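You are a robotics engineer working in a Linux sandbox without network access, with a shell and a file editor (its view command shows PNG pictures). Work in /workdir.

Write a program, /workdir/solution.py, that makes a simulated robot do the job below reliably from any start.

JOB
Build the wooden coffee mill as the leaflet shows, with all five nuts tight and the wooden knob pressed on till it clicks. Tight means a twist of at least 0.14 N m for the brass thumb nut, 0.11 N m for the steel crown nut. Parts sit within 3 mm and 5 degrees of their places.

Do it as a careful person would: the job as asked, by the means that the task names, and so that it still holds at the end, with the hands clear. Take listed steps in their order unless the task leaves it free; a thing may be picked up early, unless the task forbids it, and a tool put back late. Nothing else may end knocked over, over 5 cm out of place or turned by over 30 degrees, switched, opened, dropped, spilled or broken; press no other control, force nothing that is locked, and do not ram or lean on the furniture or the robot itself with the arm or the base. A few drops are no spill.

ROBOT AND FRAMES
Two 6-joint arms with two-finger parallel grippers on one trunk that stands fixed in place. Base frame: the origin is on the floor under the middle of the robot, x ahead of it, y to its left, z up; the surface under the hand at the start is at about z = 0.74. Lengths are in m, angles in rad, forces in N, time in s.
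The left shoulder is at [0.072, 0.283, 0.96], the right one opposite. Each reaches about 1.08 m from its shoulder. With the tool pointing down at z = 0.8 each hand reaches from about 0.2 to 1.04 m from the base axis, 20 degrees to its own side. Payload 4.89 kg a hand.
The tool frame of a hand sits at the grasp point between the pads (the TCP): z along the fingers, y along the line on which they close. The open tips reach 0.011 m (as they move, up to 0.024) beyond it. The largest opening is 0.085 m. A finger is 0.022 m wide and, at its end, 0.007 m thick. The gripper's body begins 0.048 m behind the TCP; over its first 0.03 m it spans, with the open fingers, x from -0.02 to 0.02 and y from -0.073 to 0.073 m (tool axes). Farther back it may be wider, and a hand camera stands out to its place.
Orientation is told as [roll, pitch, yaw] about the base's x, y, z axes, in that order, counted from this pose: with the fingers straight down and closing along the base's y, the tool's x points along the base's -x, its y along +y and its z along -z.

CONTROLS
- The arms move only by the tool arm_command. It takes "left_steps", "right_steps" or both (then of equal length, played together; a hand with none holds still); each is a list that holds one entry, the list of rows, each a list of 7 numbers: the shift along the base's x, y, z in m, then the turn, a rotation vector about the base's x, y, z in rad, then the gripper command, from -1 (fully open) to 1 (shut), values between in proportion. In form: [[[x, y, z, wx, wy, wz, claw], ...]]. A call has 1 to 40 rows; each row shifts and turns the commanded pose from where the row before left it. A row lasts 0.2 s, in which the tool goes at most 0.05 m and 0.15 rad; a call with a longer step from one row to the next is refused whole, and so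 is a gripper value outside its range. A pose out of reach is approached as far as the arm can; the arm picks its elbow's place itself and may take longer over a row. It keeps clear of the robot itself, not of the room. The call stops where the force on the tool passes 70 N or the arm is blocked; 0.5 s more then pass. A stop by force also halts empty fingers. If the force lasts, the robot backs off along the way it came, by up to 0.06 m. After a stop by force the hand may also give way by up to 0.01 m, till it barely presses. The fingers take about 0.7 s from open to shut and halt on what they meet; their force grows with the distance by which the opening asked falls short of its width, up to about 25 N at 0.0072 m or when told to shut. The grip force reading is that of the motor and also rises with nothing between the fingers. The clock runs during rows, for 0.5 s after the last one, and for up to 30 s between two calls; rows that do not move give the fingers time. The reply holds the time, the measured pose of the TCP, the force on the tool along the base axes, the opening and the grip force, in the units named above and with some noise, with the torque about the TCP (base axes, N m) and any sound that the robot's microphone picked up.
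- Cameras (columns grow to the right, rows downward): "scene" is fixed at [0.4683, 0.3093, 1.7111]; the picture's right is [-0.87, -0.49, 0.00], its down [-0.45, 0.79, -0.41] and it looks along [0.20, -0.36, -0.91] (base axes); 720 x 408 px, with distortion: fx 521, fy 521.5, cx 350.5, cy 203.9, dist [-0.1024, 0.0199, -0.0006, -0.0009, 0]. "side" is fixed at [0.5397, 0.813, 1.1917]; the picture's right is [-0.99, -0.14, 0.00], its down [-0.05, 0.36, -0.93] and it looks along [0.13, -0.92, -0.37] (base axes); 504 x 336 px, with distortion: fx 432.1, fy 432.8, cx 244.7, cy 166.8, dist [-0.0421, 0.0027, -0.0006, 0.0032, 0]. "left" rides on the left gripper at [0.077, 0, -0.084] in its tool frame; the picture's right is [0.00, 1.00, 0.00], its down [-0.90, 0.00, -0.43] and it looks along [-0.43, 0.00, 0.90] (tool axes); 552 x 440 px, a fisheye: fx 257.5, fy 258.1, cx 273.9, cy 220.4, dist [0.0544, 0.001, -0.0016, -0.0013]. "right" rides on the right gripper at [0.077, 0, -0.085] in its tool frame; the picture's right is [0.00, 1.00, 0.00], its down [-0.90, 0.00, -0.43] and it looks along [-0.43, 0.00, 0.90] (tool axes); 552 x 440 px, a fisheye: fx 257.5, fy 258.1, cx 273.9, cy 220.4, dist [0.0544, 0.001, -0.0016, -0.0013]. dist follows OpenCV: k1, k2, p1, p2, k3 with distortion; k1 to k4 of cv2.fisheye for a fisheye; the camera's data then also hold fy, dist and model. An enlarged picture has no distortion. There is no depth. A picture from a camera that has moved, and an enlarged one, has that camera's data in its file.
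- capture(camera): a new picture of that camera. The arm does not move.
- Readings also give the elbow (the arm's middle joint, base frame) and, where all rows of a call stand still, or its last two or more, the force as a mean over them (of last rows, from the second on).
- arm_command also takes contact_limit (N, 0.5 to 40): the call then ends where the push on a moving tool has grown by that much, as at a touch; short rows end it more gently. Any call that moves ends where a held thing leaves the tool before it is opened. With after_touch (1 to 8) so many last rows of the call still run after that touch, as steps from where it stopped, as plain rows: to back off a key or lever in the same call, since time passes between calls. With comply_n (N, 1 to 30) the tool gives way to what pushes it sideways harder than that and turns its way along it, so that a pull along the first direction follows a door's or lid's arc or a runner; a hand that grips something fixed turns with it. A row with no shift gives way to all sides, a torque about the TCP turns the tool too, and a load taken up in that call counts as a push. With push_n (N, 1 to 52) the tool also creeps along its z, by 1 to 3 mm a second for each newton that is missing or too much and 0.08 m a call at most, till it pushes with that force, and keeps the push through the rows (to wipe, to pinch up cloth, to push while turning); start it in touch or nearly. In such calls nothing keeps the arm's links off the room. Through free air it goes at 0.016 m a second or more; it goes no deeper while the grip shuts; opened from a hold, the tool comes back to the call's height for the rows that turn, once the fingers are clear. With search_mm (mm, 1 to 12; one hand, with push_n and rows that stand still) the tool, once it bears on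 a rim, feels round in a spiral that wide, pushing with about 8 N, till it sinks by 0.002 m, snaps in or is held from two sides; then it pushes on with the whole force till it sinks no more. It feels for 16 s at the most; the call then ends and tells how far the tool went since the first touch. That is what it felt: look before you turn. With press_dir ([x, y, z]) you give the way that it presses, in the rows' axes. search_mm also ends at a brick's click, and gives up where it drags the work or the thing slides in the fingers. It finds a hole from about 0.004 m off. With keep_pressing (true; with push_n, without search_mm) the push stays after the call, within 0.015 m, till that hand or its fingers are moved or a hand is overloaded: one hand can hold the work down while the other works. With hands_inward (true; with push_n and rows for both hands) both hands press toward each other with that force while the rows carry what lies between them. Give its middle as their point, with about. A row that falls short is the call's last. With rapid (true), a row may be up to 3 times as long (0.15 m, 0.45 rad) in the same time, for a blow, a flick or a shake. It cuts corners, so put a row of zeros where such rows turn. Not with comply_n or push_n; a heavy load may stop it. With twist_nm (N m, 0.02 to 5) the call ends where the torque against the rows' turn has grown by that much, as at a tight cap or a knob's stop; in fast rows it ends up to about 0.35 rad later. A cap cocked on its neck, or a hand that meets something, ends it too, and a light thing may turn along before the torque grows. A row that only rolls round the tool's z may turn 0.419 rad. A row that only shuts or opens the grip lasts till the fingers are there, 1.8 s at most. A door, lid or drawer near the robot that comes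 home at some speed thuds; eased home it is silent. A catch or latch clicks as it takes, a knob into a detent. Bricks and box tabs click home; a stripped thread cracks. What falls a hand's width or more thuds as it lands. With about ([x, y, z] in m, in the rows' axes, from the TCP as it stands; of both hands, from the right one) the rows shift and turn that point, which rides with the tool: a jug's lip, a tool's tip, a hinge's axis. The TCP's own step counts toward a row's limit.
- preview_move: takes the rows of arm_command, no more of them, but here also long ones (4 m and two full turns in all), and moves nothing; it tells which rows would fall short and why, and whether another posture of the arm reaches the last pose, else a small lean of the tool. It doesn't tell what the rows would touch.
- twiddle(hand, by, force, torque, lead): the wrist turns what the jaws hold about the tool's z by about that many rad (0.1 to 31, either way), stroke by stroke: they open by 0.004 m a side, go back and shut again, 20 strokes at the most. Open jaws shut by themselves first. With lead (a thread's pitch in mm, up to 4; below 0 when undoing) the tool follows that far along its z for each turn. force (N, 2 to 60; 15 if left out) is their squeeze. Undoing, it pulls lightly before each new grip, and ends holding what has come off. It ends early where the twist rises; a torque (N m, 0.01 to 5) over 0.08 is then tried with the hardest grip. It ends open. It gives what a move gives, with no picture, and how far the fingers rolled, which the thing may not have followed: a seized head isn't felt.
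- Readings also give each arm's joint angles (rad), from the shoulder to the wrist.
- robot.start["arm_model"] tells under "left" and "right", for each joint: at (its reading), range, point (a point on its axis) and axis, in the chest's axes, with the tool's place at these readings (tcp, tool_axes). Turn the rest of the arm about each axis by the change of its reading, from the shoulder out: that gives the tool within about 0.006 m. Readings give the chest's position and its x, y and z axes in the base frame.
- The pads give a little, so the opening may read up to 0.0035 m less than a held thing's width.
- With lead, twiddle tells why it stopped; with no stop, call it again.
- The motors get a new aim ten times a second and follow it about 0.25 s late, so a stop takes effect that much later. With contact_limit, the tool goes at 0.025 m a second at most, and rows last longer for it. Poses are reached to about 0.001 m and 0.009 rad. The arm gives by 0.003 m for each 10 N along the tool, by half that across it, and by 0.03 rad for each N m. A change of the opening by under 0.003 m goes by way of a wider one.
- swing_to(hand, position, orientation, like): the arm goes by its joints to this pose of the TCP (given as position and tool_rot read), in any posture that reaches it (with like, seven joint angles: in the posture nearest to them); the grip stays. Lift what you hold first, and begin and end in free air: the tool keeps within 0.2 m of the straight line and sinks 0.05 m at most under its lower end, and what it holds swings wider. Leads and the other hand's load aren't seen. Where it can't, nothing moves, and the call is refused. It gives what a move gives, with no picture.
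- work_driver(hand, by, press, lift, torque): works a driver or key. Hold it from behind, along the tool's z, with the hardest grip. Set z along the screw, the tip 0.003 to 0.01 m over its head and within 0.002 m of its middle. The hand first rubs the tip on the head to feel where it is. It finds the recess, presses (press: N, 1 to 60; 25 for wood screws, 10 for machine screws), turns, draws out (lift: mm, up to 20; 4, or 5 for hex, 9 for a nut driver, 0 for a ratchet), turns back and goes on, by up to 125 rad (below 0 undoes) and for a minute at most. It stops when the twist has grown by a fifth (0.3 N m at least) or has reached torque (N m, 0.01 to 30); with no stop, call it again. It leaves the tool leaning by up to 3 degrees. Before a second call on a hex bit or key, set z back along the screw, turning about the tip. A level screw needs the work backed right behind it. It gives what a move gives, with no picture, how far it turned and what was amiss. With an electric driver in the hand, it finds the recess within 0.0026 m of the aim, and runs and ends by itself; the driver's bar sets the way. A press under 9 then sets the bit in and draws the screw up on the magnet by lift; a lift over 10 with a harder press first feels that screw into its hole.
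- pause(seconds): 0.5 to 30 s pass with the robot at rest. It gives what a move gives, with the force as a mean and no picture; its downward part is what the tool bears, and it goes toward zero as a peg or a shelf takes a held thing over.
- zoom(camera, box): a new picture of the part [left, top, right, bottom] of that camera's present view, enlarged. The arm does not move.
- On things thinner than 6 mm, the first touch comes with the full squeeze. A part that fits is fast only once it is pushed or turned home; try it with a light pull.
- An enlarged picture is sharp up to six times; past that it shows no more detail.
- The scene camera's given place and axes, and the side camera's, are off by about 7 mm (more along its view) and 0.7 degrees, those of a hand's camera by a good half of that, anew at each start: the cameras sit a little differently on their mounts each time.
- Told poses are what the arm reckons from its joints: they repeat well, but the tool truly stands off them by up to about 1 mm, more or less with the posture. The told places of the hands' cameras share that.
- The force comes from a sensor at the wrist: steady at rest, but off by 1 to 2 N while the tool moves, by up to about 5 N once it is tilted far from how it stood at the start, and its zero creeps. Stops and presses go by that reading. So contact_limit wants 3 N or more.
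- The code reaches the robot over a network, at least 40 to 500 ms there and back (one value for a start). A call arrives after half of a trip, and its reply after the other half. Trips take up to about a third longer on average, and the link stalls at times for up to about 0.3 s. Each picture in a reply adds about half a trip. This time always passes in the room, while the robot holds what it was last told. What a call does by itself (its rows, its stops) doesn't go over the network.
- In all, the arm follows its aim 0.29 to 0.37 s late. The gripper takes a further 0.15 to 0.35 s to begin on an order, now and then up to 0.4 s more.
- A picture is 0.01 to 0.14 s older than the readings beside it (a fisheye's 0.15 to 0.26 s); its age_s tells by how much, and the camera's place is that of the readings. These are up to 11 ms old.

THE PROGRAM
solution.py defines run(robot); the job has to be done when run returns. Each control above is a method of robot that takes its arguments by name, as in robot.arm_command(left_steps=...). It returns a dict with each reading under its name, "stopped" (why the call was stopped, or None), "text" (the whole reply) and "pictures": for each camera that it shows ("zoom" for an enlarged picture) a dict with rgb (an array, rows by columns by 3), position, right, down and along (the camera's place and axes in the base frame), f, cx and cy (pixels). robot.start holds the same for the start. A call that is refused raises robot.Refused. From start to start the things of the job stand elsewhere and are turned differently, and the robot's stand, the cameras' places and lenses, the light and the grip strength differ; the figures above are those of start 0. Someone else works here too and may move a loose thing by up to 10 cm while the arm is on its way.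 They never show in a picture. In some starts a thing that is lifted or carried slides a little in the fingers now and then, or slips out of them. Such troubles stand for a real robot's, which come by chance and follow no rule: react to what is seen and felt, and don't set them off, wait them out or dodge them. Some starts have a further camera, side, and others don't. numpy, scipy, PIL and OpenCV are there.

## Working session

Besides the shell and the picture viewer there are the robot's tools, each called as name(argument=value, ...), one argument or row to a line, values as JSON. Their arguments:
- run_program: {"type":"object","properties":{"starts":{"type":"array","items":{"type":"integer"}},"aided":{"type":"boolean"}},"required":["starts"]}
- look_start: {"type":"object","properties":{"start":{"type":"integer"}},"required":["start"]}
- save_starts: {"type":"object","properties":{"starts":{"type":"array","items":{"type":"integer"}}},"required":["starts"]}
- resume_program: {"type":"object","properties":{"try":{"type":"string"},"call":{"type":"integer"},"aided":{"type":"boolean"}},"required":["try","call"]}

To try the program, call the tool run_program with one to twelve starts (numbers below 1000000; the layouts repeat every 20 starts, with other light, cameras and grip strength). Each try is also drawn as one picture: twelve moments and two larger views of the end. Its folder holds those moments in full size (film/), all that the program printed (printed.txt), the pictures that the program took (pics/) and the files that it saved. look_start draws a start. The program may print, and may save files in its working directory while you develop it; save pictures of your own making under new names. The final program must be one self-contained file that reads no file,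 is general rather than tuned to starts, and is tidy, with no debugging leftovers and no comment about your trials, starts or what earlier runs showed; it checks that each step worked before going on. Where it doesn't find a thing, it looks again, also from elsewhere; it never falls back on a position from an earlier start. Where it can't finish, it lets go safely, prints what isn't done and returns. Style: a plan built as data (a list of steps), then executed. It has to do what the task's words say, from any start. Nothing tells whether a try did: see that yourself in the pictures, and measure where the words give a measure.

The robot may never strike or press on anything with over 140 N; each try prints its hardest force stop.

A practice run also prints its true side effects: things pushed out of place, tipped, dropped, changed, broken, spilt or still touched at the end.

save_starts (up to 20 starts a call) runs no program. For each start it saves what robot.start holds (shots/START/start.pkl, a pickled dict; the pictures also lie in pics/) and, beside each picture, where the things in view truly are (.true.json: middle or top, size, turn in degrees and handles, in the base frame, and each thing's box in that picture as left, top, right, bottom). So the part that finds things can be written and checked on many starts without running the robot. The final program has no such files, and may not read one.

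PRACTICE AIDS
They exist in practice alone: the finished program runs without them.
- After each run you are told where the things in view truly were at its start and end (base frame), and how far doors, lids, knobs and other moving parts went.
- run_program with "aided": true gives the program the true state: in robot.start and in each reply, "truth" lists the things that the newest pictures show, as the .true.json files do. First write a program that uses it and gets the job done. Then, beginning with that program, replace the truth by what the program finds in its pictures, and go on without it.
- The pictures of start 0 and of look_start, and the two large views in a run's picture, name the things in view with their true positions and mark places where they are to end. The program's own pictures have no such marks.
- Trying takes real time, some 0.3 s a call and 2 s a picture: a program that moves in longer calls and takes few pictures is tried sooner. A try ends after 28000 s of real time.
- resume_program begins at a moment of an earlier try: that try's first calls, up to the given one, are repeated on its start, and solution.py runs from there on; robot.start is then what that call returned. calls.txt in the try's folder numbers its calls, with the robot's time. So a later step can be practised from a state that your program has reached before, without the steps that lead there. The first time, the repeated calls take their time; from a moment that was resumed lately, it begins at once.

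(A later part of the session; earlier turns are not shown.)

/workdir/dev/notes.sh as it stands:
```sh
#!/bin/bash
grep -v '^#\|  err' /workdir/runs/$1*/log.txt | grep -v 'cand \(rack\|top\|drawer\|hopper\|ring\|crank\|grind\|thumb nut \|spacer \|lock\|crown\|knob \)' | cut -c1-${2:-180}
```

resume_program(
  try="026_start23",
  call=327,
)

```text
start 23: the program ran to its end; ended at 1308 s after 205 calls; force stops 0; side effects: none; picture: runs/031_start23/film.png
truly, at the start (base frame, m): mill frame middle [0.57, -0.083, 0.794], turned -90.0 degrees; grounds drawer middle [0.512, 0.101, 0.761], turned 71.0 degrees; mill wall panel middle [0.676, 0.12, 0.781], turned -105.0 degrees; mill wall panel middle [0.711, 0.11, 0.781], turned -105.0 degrees; mill wall panel middle [0.745, 0.101, 0.781], turned -105.0 degrees; mill front rail middle [0.641, 0.129, 0.759], turned -105.0 degrees; mill top plate middle [0.707, -0.085, 0.745], turned -92.0 degrees; steel ring burr middle [0.617, -0.264, 0.752], turned -75.0 degrees; burr spindle middle [0.724, 0.036, 0.806], turned -105.0 degrees; copper bean hopper middle [0.646, -0.398, 0.76], turned 7.0 degrees; steel spacer middle [0.722, -0.387, 0.746], turned -29.0 degrees; notched grind wheel middle [0.382, -0.183, 0.744], turned 55.0 degrees; black lock ring middle [0.433, -0.321, 0.744], turned -39.0 degrees; mill crank arm middle [0.535, -0.235, 0.753], turned -103.0 degrees; brass thumb nut middle [0.383, 0.005, 0.746], turned 69.0 degrees; brass thumb nut middle [0.484, -0.42, 0.746], turned 69.0 degrees
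truly, at the end (base frame, m): mill frame middle [0.57, -0.083, 0.794], turned -90.0 degrees; grounds drawer middle [0.556, -0.083, 0.775], turned -90.0 degrees; mill wall panel middle [0.57, -0.128, 0.789], turned 0.0 degrees; mill wall panel middle [0.599, 0.05, 0.752], turned -159.0 degrees; mill wall panel middle [0.886, 0.162, 0.743], turned -100.0 degrees; mill front rail middle [0.571, 0.166, 0.753], turned -107.0 degrees; mill top plate middle [0.732, -0.096, 0.745], turned -86.0 degrees; steel ring burr middle [0.613, -0.248, 0.752], turned -72.0 degrees; burr spindle middle [0.784, 0.124, 0.747], turned 160.0 degrees; copper bean hopper middle [0.405, -0.256, 0.76], turned 6.0 degrees; steel spacer middle [0.784, -0.258, 0.746], turned -64.0 degrees; notched grind wheel middle [0.346, -0.113, 0.744], turned 62.0 degrees; black lock ring middle [0.358, -0.084, 0.744], turned -34.0 degrees; mill crank arm middle [0.539, -0.222, 0.753], turned -175.0 degrees; brass thumb nut middle [0.398, 0.016, 0.746], turned 69.0 degrees; brass thumb nut middle [0.468, -0.141, 0.75], turned 105.0 degrees
put the back wall in: the wall panel is not where it was seen
put the back wall in: the fingers came down on something
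FAILED 7
drawer:r0.4 panel:r-0.1
real 540 s, calls 532, sim 1308.2 02:47:57
```

```bash
cd /workdir; dev/notes.sh 031 | awk '/===== 6/,0'; grep '^#5[12]' runs/031*/log.txt | tail -8 | cut -c1-220
```

```text
   ===== 6 put the right wall in 02:40:34
   cand mill 0.49(0.569,-0.084,0) 0.20(0.572,-0.169,3) 0.17(0.481,-0.028,43)
   cand wall panel 0.42(0.299,0.265,57) 0.40(0.447,0.237,0) 0.39(1.014,-0.054,165)
   cand wall panel* 0.68(0.295,0.148,166) 0.61(0.886,0.163,171) 0.58(0.598,0.050,110)
   locate wall panel* v387 score 0.70 at [0.2974 0.147 ] yaw 165.1 moved [ 2.4 -1. ] -0.8
   choose wall panel* left lean 0.50 crowd 3.4 rolls 0.37 -0.79 seat [0.42  0.109 0.774] [ 0.   -0.88  0.48]
   locate wall panel* v389 score 0.70 at [0.2973 0.1466] yaw -14.9 moved [-0.1 -0.4] 0.0
   choose wall panel* left lean 0.50 crowd 3.3 rolls 0.37 -0.79 seat [0.42  0.109 0.774] [ 0.   -0.88  0.48]
   preview left hand would fall short: row 20, 21, 22, 23, 24 (row 20: the arm would meet the robot's body; short by 0.008 m and 0.0 rad; no clear posture reache
   choose wall panel* right lean 0.50 crowd 3.3 rolls -1.45 0.10 seat [ 0.475 -0.354  0.774] [0.88 0.   0.48]
   locate wall panel* v393 score 0.69 at [0.2975 0.1474] yaw -14.9 moved [0.2 0.8] 0.0
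   choose wall panel* right lean 0.00 crowd 0.0 rolls -1.25 0.38 seat [0.466 0.082 0.74 ] [0. 0. 1.]
   preview every row is in reach
   preview every row is in reach
   track v402 0.88 [-0.   0.9  1.5]
   choose wall panel* right lean 0.50 crowd 0.0 rolls 0.47 0.40 seat [ 0.507 -0.323  0.774] [0.76 0.44 0.48]
   locate wall panel* v412 score 0.72 at [0.4665 0.082 ] yaw 60.1 moved [ 0.5 -0. ] 0.1
   choose wall panel* right lean 0.50 crowd 0.0 rolls 0.47 0.40 seat [ 0.507 -0.323  0.774] [0.76 0.44 0.48]
   preview every row is in reach
   preview every row is in reach
   track v418 0.95 [-0.2  0.7  0.3]
   choose wall panel right lean 0.00 crowd 0.0 rolls -0.97 -0.29 seat [ 0.569 -0.129  0.754] [0. 0. 1.]
   locate wall panel v428 score 0.79 at [ 0.5101 -0.3214] yaw 119.7 moved [0.1 0.6] -0.3
   choose wall panel right lean 0.00 crowd 0.0 rolls -0.97 -0.29 seat [ 0.569 -0.129  0.754] [0. 0. 1.]
   track v433 0.86 [0.  1.4 0.5]
   locate posts v436 score 0.47 at [ 0.5696 -0.0833] yaw 0.1 moved [0.3 0.4] 0.1
   track v437 0.90 [-0.   0.7 -0.4]
   LOWER wall panel True off [-0.2  0.2 -0.1]
   ===== 7 put the back wall in 02:44:05
   cand mill 0.48(0.569,-0.084,0) 0.21(0.569,0.009,0) 0.17(0.668,-0.093,80)
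   cand wall panel 0.40(0.592,0.240,77) 0.38(0.808,-0.491,165) 0.38(0.486,0.238,91)
   cand wall panel* 0.54(0.600,0.053,112) 0.36(0.433,0.232,89) 0.34(0.577,0.240,0)
   locate wall panel* v470 score 0.55 at [0.5973 0.0508] yaw 111.4 moved [-2.2 -2.7] -0.9
   locate wall panel v472 score 0.29 at [0.6095 0.2526] yaw 86.0 moved [17.5 13.1] 8.6
   locate wall panel v475 score 0.29 at [ 0.8229 -0.4956] yaw 177.0 moved [14.9 -4.6] 12.1
   locate wall panel v478 score 0.32 at [0.4848 0.2344] yaw 90.1 moved [-0.7 -3.6] -0.8
   locate wall panel v480 score 0.61 at [0.7125 0.116 ] yaw -105.8 moved [ 0.6 -0. ] 0.0
   locate wall panel v480 score 0.60 at [0.7125 0.1155] yaw -105.8 moved [1.7 3.2] 0.0
   locate wall panel v480 score 0.48 at [0.7105 0.1082] yaw -105.8 moved [ 0.7 -0.4] 0.0
   locate wall panel v480 score 0.53 at [0.7088 0.1034] yaw -105.8 moved [ 0.1 -1.6] 0.0
   locate wall panel v480 score 0.53 at [0.7088 0.1034] yaw -105.8 moved [1.1 2.1] 0.0
   locate wall panel v482 score 0.49 at [0.714 0.12 ] yaw -105.8 moved [-0.5 -3.4] 0.0
   locate wall panel v482 score 0.63 at [0.7133 0.1175] yaw -105.8 moved [-0.2 -2.1] 0.0
   locate wall panel v482 score 0.63 at [0.7133 0.1175] yaw -105.8 moved [0.9 1.6] 0.0
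   locate wall panel v482 score 0.46 at [0.711  0.1101] yaw -105.8 moved [-0.4 -2.2] 0.0
   locate wall panel v482 score 0.49 at [0.7101 0.1061] yaw -105.8 moved [-0.3 -2.5] 0.0
   choose wall panel* left lean 0.50 crowd 19.4 rolls -0.99 0.70 seat [0.529 0.053 0.774] [0.76 0.44 0.48]
   locate wall panel* v484 score 0.42 at [0.5923 0.0506] yaw -157.1 moved [-5.  -0.3] -88.5
   PRINT put the back wall in: the wall panel is not where it was seen
   cand mill 0.47(0.569,-0.084,0) 0.20(0.566,-0.179,87) 0.18(0.561,-0.128,0)
   cand wall panel 0.41(0.628,0.269,91) 0.40(1.015,-0.054,165) 0.39(1.028,-0.120,162)
   cand wall panel* 0.59(0.886,0.163,171) 0.39(0.598,0.049,110) 0.34(0.576,0.249,0)
   locate wall panel* v510 score 0.63 at [0.8864 0.1617] yaw 170.4 moved [ 0.4 -1.3] -0.6
   locate wall panel* v512 score 0.56 at [0.5994 0.0521] yaw 109.4 moved [1.4 3.1] -0.4
   locate wall panel v514 score 0.40 at [0.6242 0.2584] yaw 94.7 moved [ -3.8 -11.1] 3.8
   locate wall panel v517 score 0.10 at [ 1.0336 -0.04  ] yaw -144.4 moved [18.6 14.5] 50.6
   locate wall panel v520 score 0.62 at [0.7126 0.1161] yaw -105.8 moved [ 0.7 -1.4] 0.0
   locate wall panel v520 score 0.63 at [0.7126 0.1161] yaw -105.8 moved [1.8 2.3] 0.0
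   locate wall panel v520 score 0.46 at [0.7106 0.1084] yaw -105.8 moved [ 0.8 -1.7] 0.0
   locate wall panel v520 score 0.54 at [0.7091 0.1031] yaw -105.8 moved [ 0.3 -3.3] 0.0
   locate wall panel v520 score 0.53 at [0.7091 0.1031] yaw -105.8 moved [1.4 0.4] 0.0
   locate wall panel v522 score 0.51 at [0.7138 0.1202] yaw -105.8 moved [-0.9 -3.3] 0.0
   locate wall panel v522 score 0.66 at [0.7131 0.1172] yaw -105.8 moved [-0.5 -2.6] 0.0
   locate wall panel v522 score 0.67 at [0.7131 0.1172] yaw -105.8 moved [0.5 1.1] 0.0
   locate wall panel v522 score 0.47 at [0.711  0.1099] yaw -105.8 moved [-0.5 -2.5] 0.0
   locate wall panel v522 score 0.49 at [0.71   0.1063] yaw -105.8 moved [-0.5 -2.5] 0.0
   choose wall panel* left lean 0.00 crowd 8.5 rolls -0.02 -1.62 seat [0.46  0.086 0.74 ] [0. 0. 1.]
   locate wall panel* v524 score 0.62 at [0.8866 0.1611] yaw 170.3 moved [ 0.2 -0.5] -0.1
   choose wall panel* left lean 0.00 crowd 8.5 rolls -0.02 -1.62 seat [0.46  0.086 0.74 ] [0. 0. 1.]
   preview every row is in reach
   preview every row is in reach
   PRINT put the back wall in: the fingers came down on something
   PRINT FAILED 7
   PRINT drawer:r0.4 panel:r-0.1
   PRINT real 540 s, calls 532, sim 1308.2 02:47:57
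#516 s7 t=1264.2 (5.0s) arm_command right  p=[0.8705, -0.085, 0.9794] r=[0.005, 0.002, -3.14] F=[0.2, 0.0, 0.7] T=[0.0, 0.02, -0.01] w=0.014 g=0.1  
#518 s7 t=1271.9 (5.3s) arm_command right  p=[0.4512, -0.4593, 1.0801] r=[-0.002, -0.002, 0.0] F=[0.4, 0.5, 0.5] T=[-0.05, 0.07, 0.0] w=0.014 g=0.0  
#519 s7 t=1276.7 (3.1s) arm_command left  p=[0.784, 0.1088, 0.9562] r=[0.0, 0.0, -0.002] F=[0.4, -0.2, 0.9] T=[0.04, 0.04, -0.02] w=0.076 g=0.0  
#521 s7 t=1278.9 (1.4s) arm_command left  p=[0.7863, 0.1148, 0.9567] r=[-0.002, 0.0, -0.002] F=[-0.2, -0.7, 1.0] T=[0.09, -0.02, -0.01] w=0.076 g=0.0  
#523 s7 t=1285.2 (3.6s) arm_command left  p=[0.9344, 0.2173, 0.8129] r=[-0.002, 0.0, 0.874] F=[0.1, -0.2, 0.4] T=[0.02, -0.01, -0.01] w=0.076 g=0.1  
#527 s7 t=1289.2 (1.3s) arm_command left  p=[0.9344, 0.2174, 0.813] r=[-0.002, 0.0, 0.876] F=[0.37, -0.5, 0.51] T=[0.08, 0.06, 0.01] w=0.0848 g=0.0  
#528 s7 t=1293.7 (3.3s) arm_command left  p=[0.8926, 0.1625, 1.0018] r=[-0.002, -0.002, -0.17] F=[0.1, -0.4, 0.2] T=[0.07, 0.03, -0.02] w=0.0848 g=0.1  
#529 s7 t=1300.2 (4.5s) arm_command left {'contact_limit': 4} p=[0.8918, 0.1621, 0.8765] r=[-0.005, -0.002, -0.171] F=[0.2, -0.5, 0.4] T=[0.07, 0.04, -0.02] w=0.0848 g=0.0 STOP stopped in row 28 (left hand): touch 
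```

```bash
cd /workdir; ls; cat dev/build.sh; cat dev/cfg.py; wc -l dev/p*.py; ls runs | tail -5
```

```text
__pycache__
bak
dev
my
old
pics
runs
shots
solution.py
start0
#!/bin/bash
cd /workdir; cat dev/p[0-9]_*.py > solution.py; for f in "$@"; do cat dev/$f.py >> solution.py; done; python3 -m py_compile solution.py && wc -l solution.py
def test(b):
    b.astray=b.wanted=None; b.bench.fixtures=b.bench.clutter; t0=_time.time()
    for h in b.hands: h.shunned=[]
    b.bench.first_places=[p for n,p,y in _pk.load(open('/workdir/my/stock3.pkl','rb'))[0]]
    for index in (5,6,7,8,9,10,11,13,15,17,19,20,21):
        step=PLAN[index]; part=step[2].kind; TAG[0]=f's{index}'; note('=====',index,step[0],_time.strftime('%H:%M:%S'))
        views=b.views; b.views=[]; save_state((b,index),b.robot,f's{index}'); b.views=views
        if index in (5,6,7,8,9,17,20):
            b.astray=part if index>5 else RAIL
            b.survey()
        if not perform(b,*step):
            print('FAILED',index); b.free_hands()
            if index!=8: break
CFG=dict(attempts=2,last=5,after=test,state='/workdir/runs/026_start23/state_0327_dropped.pkl')
   27 dev/p0_head.py
  241 dev/p1_vision.py
  184 dev/p2_hand.py
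  166 dev/p3_parts.py
  114 dev/p4_search.py
  180 dev/p5_bench.py
  594 dev/p6_steps.py
   76 dev/p7_plan.py
   21 dev/pairs.py
 1603 total
027_start23
028_start23
029_start23
030_start23
031_start23
```

```bash
cd /workdir; cat dev/p0_head.py dev/p1_vision.py dev/p2_hand.py
```

```text
"""Builds the wooden coffee mill of the leaflet.

The hand cameras survey the table and are calibrated on a thumb nut. Each part is then looked at from close above,
gripped, carried over the mill, whose marks are measured by the same hand, and lowered into its seat by feel.
PLAN, at the end of the file, lists the steps; run works through them and tries a step again when it goes wrong.
"""
import functools
import itertools
import math
import operator
from dataclasses import dataclass

import cv2
import numpy as np
from scipy import fft
from scipy.optimize import least_squares
from scipy.spatial.transform import Rotation

TABLE = 0.74
QUARTER, HALF, FULL = math.pi / 2, math.pi, 2 * math.pi
FIRST = operator.itemgetter(0)


class Mishap(Exception):
    """Something was not as the step expected it."""


# ---------------------------------------------------------------- geometry

UP = np.array([0.0, 0.0, 1.0])


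def rot_z(angle):
    c, s = math.cos(angle), math.sin(angle)
    return np.array([[c, -s, 0.0], [s, c, 0.0], [0.0, 0.0, 1.0]])


def rot_vec(vector):
    return Rotation.from_rotvec(vector).as_matrix()


def wrap(angle, period=FULL):
    return (angle + period / 2) % period - period / 2


def flat(vector):
    """The length of a vector as seen from above."""
    return math.hypot(vector[0], vector[1])


class Pose:
    """A rigid placement: a point p and a rotation R."""

    def __init__(self, p=(0.0, 0.0, 0.0), R=None):
        self.p = np.array(p, float)
        self.R = np.eye(3) if R is None else np.array(R, float)

    @staticmethod
    def level(p, yaw=0.0):
        return Pose(p, rot_z(yaw))

    @staticmethod
    def leaning(p, yaw, lean):
        """A pose whose z axis leans back, away from its x axis."""
        return Pose(p, rot_z(yaw) @ rot_vec([0.0, -lean, 0.0]))

    def __mul__(self, other):
        return Pose(self.p + self.R @ other.p, self.R @ other.R)

    def __call__(self, points):
        return np.asarray(points, float) @ self.R.T + self.p

    def inverse(self):
        return Pose(-self.R.T @ self.p, self.R.T)

    def shifted(self, x=0.0, y=0.0, z=0.0):
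        """The same pose, moved along the base axes."""
        return Pose(self.p + (x, y, z), self.R)

    def at_height(self, z):
        return Pose((self.p[0], self.p[1], z), self.R)

    def turned(self, angle):
        """The same pose, turned about its own z axis."""
        return Pose(self.p, self.R @ rot_z(angle))

    def nudged(self, twist):
        """The pose moved by twist[:3] and turned about its own point by twist[3:]."""
        return Pose(self.p + twist[:3], rot_vec(twist[3:]) @ self.R)

    def twist_to(self, other):
        return np.r_[other.p - self.p, Rotation.from_matrix(other.R @ self.R.T).as_rotvec()]

    @property
    def yaw(self):
        return math.atan2(self.R[1, 0] - self.R[0, 1], self.R[0, 0] + self.R[1, 1])


# ---------------------------------------------------------------- outlines

class Outline:
    """Edges of a part as sample points with their tangents, in the part's own axes."""

    def __init__(self, points, tangents):
        self.points, self.tangents = np.asarray(points, float), np.asarray(tangents, float)

    def __add__(self, other):
        return Outline(np.vstack([self.points, other.points]), np.vstack([self.tangents, other.tangents]))

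    def __len__(self):
        return len(self.points)

    def placed(self, pose):
        return Outline(pose(self.points), self.tangents @ pose.R.T)

    def only(self, keep):
        return Outline(self.points[keep], self.tangents[keep])


def circle(radius, z, x=0.0, y=0.0, count=None):
    a = np.linspace(0, FULL, count or int(np.clip(radius * 5000, 24, 96)), endpoint=False)
    return Outline(np.c_[x + radius * np.cos(a), y + radius * np.sin(a), np.full(len(a), z)],
                   np.c_[-np.sin(a), np.cos(a), np.zeros(len(a))])


def line(a, b, spacing=0.0015):
    a, b = np.array(a, float), np.array(b, float)
    length = np.linalg.norm(b - a)
    count = max(3, int(length / spacing))
    s = (np.arange(count)[:, None] + 1.0) / (count + 1)
    return Outline(a + s * (b - a), np.tile((b - a) / length, (count, 1)))


def joined(outlines):
    return functools.reduce(operator.add, outlines)


def path(z, *corners, spacing=0.0015):
    return joined(line((*a, z), (*b, z), spacing) for a, b in zip(corners, corners[1:]))


def rectangle(x, y, z, spacing=0.0015):
    return path(z, (-x, -y), (x, -y), (x, y), (-x, y), (-x, -y), spacing=spacing)


def mirrored(outline, x=(1, -1), y=(1, -1)):
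    return joined(Outline(outline.points * (a, b, 1), outline.tangents * (a, b, 1)) for a in x for b in y)


def ring(radius, z, count=12):
    return circle(radius, z, count=count).points


# ---------------------------------------------------------------- pictures

FAINT_EDGE = 0.06


def sample(image, uv):
    """Bilinear samples of an image at pixel places uv (..., 2); zero outside of it."""
    places = np.asarray(uv, np.float32).reshape(-1, 2)
    count = len(places)
    padded = np.zeros((-(-count // 1024) * 1024, 2), np.float32)
    padded[:count] = places
    values = cv2.remap(image, padded.reshape(-1, 1024, 2), None, cv2.INTER_LINEAR)
    return values.reshape(len(padded), -1)[:count].reshape(uv.shape[:-1] + image.shape[2:])


def doubled_angles(gx, gy):
    """Edge direction as a doubled angle, from the slopes of the colours; its length nears one at any distinct edge."""
    xx, yy, xy = (gx * gx).sum(2), (gy * gy).sum(2), (gx * gy).sum(2)
    return np.dstack([xx - yy, 2 * xy]) / (xx + yy + FAINT_EDGE ** 2)[..., None]


def camera_pose(picture):
    axes = np.array([picture["right"], picture["down"], picture["along"]], float).T
    return Pose(picture["position"], Rotation.from_matrix(axes).as_matrix())


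class View:
    """An enlarged (undistorted) picture of a hand's camera, and where that hand stood."""

    def __init__(self, picture, hand_pose, mount):
        self.rgb = np.ascontiguousarray(picture["rgb"], np.uint8)
        self.f, self.centre = float(picture["f"]), np.array([picture["cx"], picture["cy"]], float)
        self.hand_pose, self.camera = hand_pose, hand_pose * mount
        self.logarithm = np.log(self.rgb.astype(np.float32) + 25.0)
        self.warmth = np.log(cv2.GaussianBlur(self.rgb.astype(np.float32), (0, 0), 1.5) + 10.0) @ np.float32([1.0, -0.3, -0.7])
        self.table_warmth = np.percentile(self.warmth[::4, ::4], 15)
        self._gradients = {}

    def project(self, points):
        local = (np.asarray(points, float) - self.camera.p) @ self.camera.R
        return local[..., :2] / np.maximum(local[..., 2:], 1e-3) * self.f + self.centre

    def scale(self, point):
        """Pixels per metre at a point."""
        return self.f / max(0.02, (point - self.camera.p) @ self.camera.R[:, 2])

    def inside(self, uv, margin=3):
        rows, columns = self.rgb.shape[:2]
        return ((uv[..., 0] > margin) & (uv[..., 0] < columns - 1 - margin)
                & (uv[..., 1] > margin) & (uv[..., 1] < rows - 1 - margin))

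    def tint(self):
        """For each pixel, how much warmer its colour is than the table, which is the coldest thing around."""
        return self.warmth - self.table_warmth

    def gradients(self, blur):
        """Slopes of the logarithmic colours along columns and rows, scaled to the height of a step."""
        if blur not in self._gradients:
            image = cv2.GaussianBlur(self.logarithm, (0, 0), blur)
            gain = 2.5 * math.hypot(blur, 1.0) / 8
            self._gradients[blur] = (cv2.Sobel(image, cv2.CV_32F, 1, 0) * gain, cv2.Sobel(image, cv2.CV_32F, 0, 1) * gain)
        return self._gradients[blur]

    def edge_places(self, outline):
        """Pixel places and unit normals of an outline that is given in the base frame."""
        uv = self.project(outline.points)
        along = self.project(outline.points + 1e-4 * outline.tangents) - uv
        along /= np.linalg.norm(along, axis=-1, keepdims=True) + 1e-12
        return uv, np.stack([along[..., 1], -along[..., 0]], -1)

    def nearest_edges(self, outline, reach):
        """For each sample: the pixel of the best edge within reach (m), the normal, and a weight."""
        uv, n = self.edge_places(outline)
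        half = max(2.5, reach * self.scale(outline.points.mean(0)))
        steps = np.linspace(-half, half, 25)
        places = uv[:, None] + steps[None, :, None] * n[:, None]
        gx, gy = (sample(g, places) for g in self.gradients(float(np.clip(round(half / 5), 1.0, 3.0))))
        nx, ny = n[:, None, :1], n[:, None, 1:]
        across = np.linalg.norm(gx * nx + gy * ny, axis=2)
        strength = np.maximum(across - 0.7 * np.linalg.norm(gx * ny - gy * nx, axis=2), 0)
        middle = across[:, 1:-1]
        is_peak = (middle >= across[:, :-2]) & (middle > across[:, 2:])
        merit = np.sqrt(strength[:, 1:-1]) * is_peak * np.exp(-0.8 * (steps[1:-1] / half) ** 2)
        k = merit.argmax(1) + 1
        rows = np.arange(len(k))
        before, peak, after = across[rows, k - 1], across[rows, k], across[rows, k + 1]
        offset = steps[k] + (steps[1] - steps[0]) * np.clip(0.5 * (before - after) / (before - 2 * peak + after - 1e-9), -1, 1)
        weight = strength[rows, k] ** 2 / (strength[rows, k] ** 2 + FAINT_EDGE ** 2)
        return uv + offset[:, None] * n, n, weight * (merit.max(1) > 0) * self.inside(uv, half)


def fit_outline(views, outline, pose, freedom, reaches=(0.0012, 0.0007, 0.0004, 0.0004)):
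    """Draws an outline onto the edges of the views. freedom: the usual error of x, y, z and the three turns."""
    freedom = np.asarray(freedom, float)
    free = np.flatnonzero(freedom)
    moved = np.zeros(6)
    for reach in reaches:
        found = [(view, *view.nearest_edges(outline.placed(pose), reach)) for view in views]

        def misses(trial):
            return np.concatenate([((view.project(trial(outline.points)) - uv) * n).sum(1) / view.scale(pose.p)
                                   for view, uv, n, _ in found])

        weights = np.concatenate([entry[3] for entry in found])
        for _ in range(4):
            miss = misses(pose)
            slopes = np.array([(misses(pose.nudged(np.eye(6)[k] * 1e-5)) - miss) / 1e-5 for k in free]).T
            w = weights / (1 + (miss / (0.35 * reach)) ** 2) / (0.0006 ** 2)
            prior = 1 / freedom[free] ** 2
            step = np.zeros(6)
            step[free] = -np.linalg.solve(slopes.T @ (slopes * w[:, None]) + np.diag(prior),
                                          slopes.T @ (w * miss) + prior * moved[free])
            pose, moved = pose.nudged(step), moved + step
    support = float(np.mean(weights * (np.abs(misses(pose)) < 0.00035)))
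    return pose, support


# ---------------------------------------------------------------- the hands

STILL = np.zeros(6)
WIDEST = 0.085
LONGEST_STRETCH = 0.811
WIDEST_ROLL = 2.95
WRIST = (0.0, 0.0, 0.242)
JOINT_SHELL = np.vstack([ring(0.065, -0.02), ring(0.04, -0.06, 8)])


def fisheye_pixels(lens, local):
    """Where points, given in the camera's axes, lie in its plain picture."""
    radius = np.hypot(local[:, 0], local[:, 1]) + 1e-9
    angle = np.arctan2(radius, local[:, 2])
    bent = angle * (1 + sum(k * angle ** (2 * i + 2) for i, k in enumerate(lens["dist"])))
    return local[:, :2] * (bent / radius)[:, None] * (lens["f"], lens["fy"]) + (lens["cx"], lens["cy"])


def finger_length(opening):
    """How far the fingertips stand beyond the grasp point at an opening."""
    return 0.011 + 0.057 * (math.cos(math.asin(opening / 0.114 - 0.103)) - 0.7668)


@functools.lru_cache(maxsize=None)
def hand_shell(opening):
    """Points on the underside of the fingers, the palm and the camera."""
    half, tips = opening / 2, -finger_length(opening)
    profile = [(0.011, half, 0.0), (0.011, half + 0.007, 0.0), (0.011, half + 0.013, 0.025), (0.018, half + 0.02, 0.038),
               (0.02, min(half + 0.033, 0.073), 0.046), (0.02, 0.06, 0.06), (0.02, 0.073, 0.075), (0.02, 0.0, 0.06)]
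    fingers = [(x * wide, side * y, tips + z) for wide, y, z in profile for x in (-1, -0.33, 0.33, 1) for side in (-1, 1)]
    camera = [(x, y, 0.066) for x in np.linspace(-0.1, -0.03, 7) for y in np.linspace(-0.025, 0.025, 5)]
    return np.vstack([fingers, camera, ring(0.032, 0.08, 16), ring(0.044, 0.1, 24), ring(0.07, 0.17, 32)])


class Hand:
    """One arm with its gripper and camera. Its pose has x away from the camera, y along the grip and z up the wrist."""

    def __init__(self, robot, side):
        self.robot, self.side = robot, side
        self.sign = 1 if side == "left" else -1
        self.base = np.add(robot.start["chest position"], robot.start["arm_model"][side]["point"][0])
        self.home = Pose.level((0.45, self.sign * 0.46, 1.08))
        self.claw, self.load, self.shunned = -1.0, None, []
        self.read(robot.start)
        self.aim = self.pose
        self.lens = robot.start["pictures"][side]
        self.told_mount = self.mount = self.pose.inverse() * camera_pose(self.lens)

    def read(self, reply):
        side = self.side
        self.reply = reply
        self.pose = Pose(reply[side + "_position"], Rotation.from_euler("xyz", reply[side + "_tool_rot"]).as_matrix())
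        self.opening = reply[side + "_opening"]

    def heading(self, pose):
        """The direction of the plane in which the arm bends."""
        wrist = pose(WRIST) - self.base
        return math.atan2(wrist[1], wrist[0]) + self.sign * math.asin(0.1333 / max(flat(wrist), 0.14))

    def joints(self, pose):
        """The middles of the wrist's joints, from the hand to the end of the forearm."""
        across = rot_z(self.heading(pose))[:, 1]
        forward = np.cross(across, pose.R[:, 2])
        return np.cumsum([pose(WRIST), -0.0997 * forward / np.linalg.norm(forward), self.sign * 0.1333 * across], axis=0)

    def stretch(self, pose):
        return np.linalg.norm(self.joints(pose)[2] - self.base)

    def body(self, pose, opening):
        """Points on the underside of the hand and the wrist."""
        return np.vstack([pose(hand_shell(round(opening, 3))), *(self.joints(pose)[:, None] + JOINT_SHELL)])

    def roll(self, pose):
        """How far the wrist is turned out of the middle of its range."""
        return wrap(pose.yaw - self.heading(pose))

    def within_reach(self, pose):
        """The pose, drawn toward the shoulder at the same height as far as the arm needs it."""
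        for _ in range(3):
            excess = self.stretch(pose) - LONGEST_STRETCH
            if excess <= 0:
                break
            outward = (pose.p - self.base) * (1, 1, 0)
            pose = pose.shifted(*(-1.05 * excess * outward / flat(outward)))
        return pose

    def camera_at(self, point, yaw=0.0, lean=0.0):
        """The hand's pose that brings its camera to a point."""
        return Pose.leaning(point, yaw, lean) * Pose(-self.mount.p)

    def between(self, start, end, shares):
        """Poses on the straight way from start to end. Turns about the vertical never pass the wrist's stop."""
        yaws = [self.heading(pose) + self.roll(pose) for pose in (start, end)]
        leans = [Rotation.from_matrix(rot_z(-pose.yaw) @ pose.R).as_rotvec() for pose in (start, end)]
        return [self.within_reach(Pose(start.p + s * (end.p - start.p),
                                       rot_z(yaws[0] + s * (yaws[1] - yaws[0])) @ rot_vec(leans[0] + s * (leans[1] - leans[0]))))
                for s in shares]

    def rows_through(self, poses, step):
        """Rows that ease from pose to pose and come to rest at each."""
        rows, here = [], self.aim
        for pose in poses:
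            way = [here] + self.between(here, pose, np.linspace(0.125, 1.0, 8))
            legs = np.array([a.twist_to(b) for a, b in zip(way, way[1:])])
            length = 8 * max(np.linalg.norm(legs[:, :3], axis=1).max() / step, np.linalg.norm(legs[:, 3:], axis=1).max() / 0.14)
            if length < 0.005:
                continue
            weights = np.r_[0.5, np.ones(math.ceil(length) - 1), 0.5] if length > 0.6 else np.ones(1)
            way = [here] + self.between(here, pose, np.cumsum(weights) / weights.sum())
            rows += [a.twist_to(b) for a, b in zip(way, way[1:])] + [STILL]
            here = way[-1]
        return rows

    def reaches(self, pose):
        """Asks the robot whether the arm gets down to a pose. If it does not, the pose is shunned."""
        way = [self.aim]
        for goal in (self.aim.shifted(z=0.1), pose.shifted(z=0.2), pose):
            way += self.between(way[-1], goal, np.linspace(0.125, 1.0, 8))
        rows = [[*map(float, a.twist_to(b)), self.claw] for a, b in zip(way, way[1:])]
        if "fall short" in self.robot.preview_move(**{self.side + "_steps": [rows]})["text"]:
            self.shunned.append(pose)
            return False
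        return True

    def send(self, rows, **options):
        """Plays rows of [shift, turn] with the present claw. Gives the reason why they were stopped, if they were."""
        for first in range(0, len(rows), 40):
            part = [[float(value) for value in row] + [self.claw] for row in rows[first:first + 40]]
            self.read(self.robot.arm_command(**{self.side + "_steps": [part]}, **options))
            for row in part:
                self.aim = self.aim.nudged(np.array(row[:6]))
            stop = self.reply["stopped"] or ("out of reach" if "out of reach" in self.reply["text"] else None)
            if stop or "push_n" in options:
                self.aim = self.pose
                return stop
        return None

    def move(self, *poses, step=0.045):
        stop = self.send(self.rows_through(poses, step))
        if stop:
            raise Mishap(f"the {self.side} hand was stopped: {stop}")
        error = self.aim.twist_to(self.pose)
        self.aim = self.aim.nudged(error * (np.abs(error) > np.repeat((0.0011, 0.008), 3)))

    def feel(self, shift, limit, step):
        """Goes straight by a shift until it is pushed back with limit (N). Tells whether it was stopped."""
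        count = max(1, math.ceil(np.linalg.norm(shift) / step))
        return bool(self.send([np.r_[np.divide(shift, count), 0.0, 0.0, 0.0]] * count + [STILL], contact_limit=limit))

    def settle(self, goal, points, tolerance):
        """Works points that ride with the hand (in its axes) exactly over their places, against the play of the joints."""
        self.move(goal)
        for attempt in range(8):
            misses = (goal(points) - self.pose(points)) * (1, 1, 0)
            if np.linalg.norm(misses, axis=1).max() < tolerance * (1 + 0.12 * attempt):
                break
            aim = self.aim.nudged(0.5 * np.r_[misses.mean(0), 0.0, 0.0, wrap(goal.yaw - self.pose.yaw)])
            self.move(aim.nudged(np.r_[rot_z(2.4 * attempt) @ (0.003, 0.0, 0.0), 0.0, 0.0, 0.012 * (-1) ** attempt]), aim)

    def spin(self, angle, **options):
        """Rolls the wrist about the tool's own axis. Gives the angle that it went and whether the twist ended it."""
        before, count = self.roll(self.pose), max(1, math.ceil(abs(angle) / 0.41))
        stop = self.send([np.r_[0.0, 0.0, 0.0, self.aim.R[:, 2] * angle / count]] * count + [STILL], **options)
        return self.roll(self.pose) - before, "torque" in (stop or "")

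    def set_opening(self, opening):
        claw = float(np.clip(1 - 2 * opening / WIDEST, -1, 1))
        if abs(claw - self.claw) > 1e-6:
            self.claw = claw
            self.send([STILL])

    def holds(self, width):
        return width - 0.004 < self.opening < width + 0.0025

    def look(self, points):
        """An enlarged picture that holds the points."""
        uv = fisheye_pixels(self.lens, (self.pose * self.mount).inverse()(np.asarray(points, float)))
        rows, columns = self.lens["rgb"].shape[:2]
        low = np.clip(np.floor(uv.min(0)), 0, (columns - 25, rows - 25))
        high = np.clip(np.ceil(uv.max(0)), low + 24, (columns - 1, rows - 1))
        reply = self.robot.zoom(camera=self.side, box=[int(v) for v in (*low, *high)])
        return View(reply["pictures"]["zoom"], self.pose, self.mount)
```

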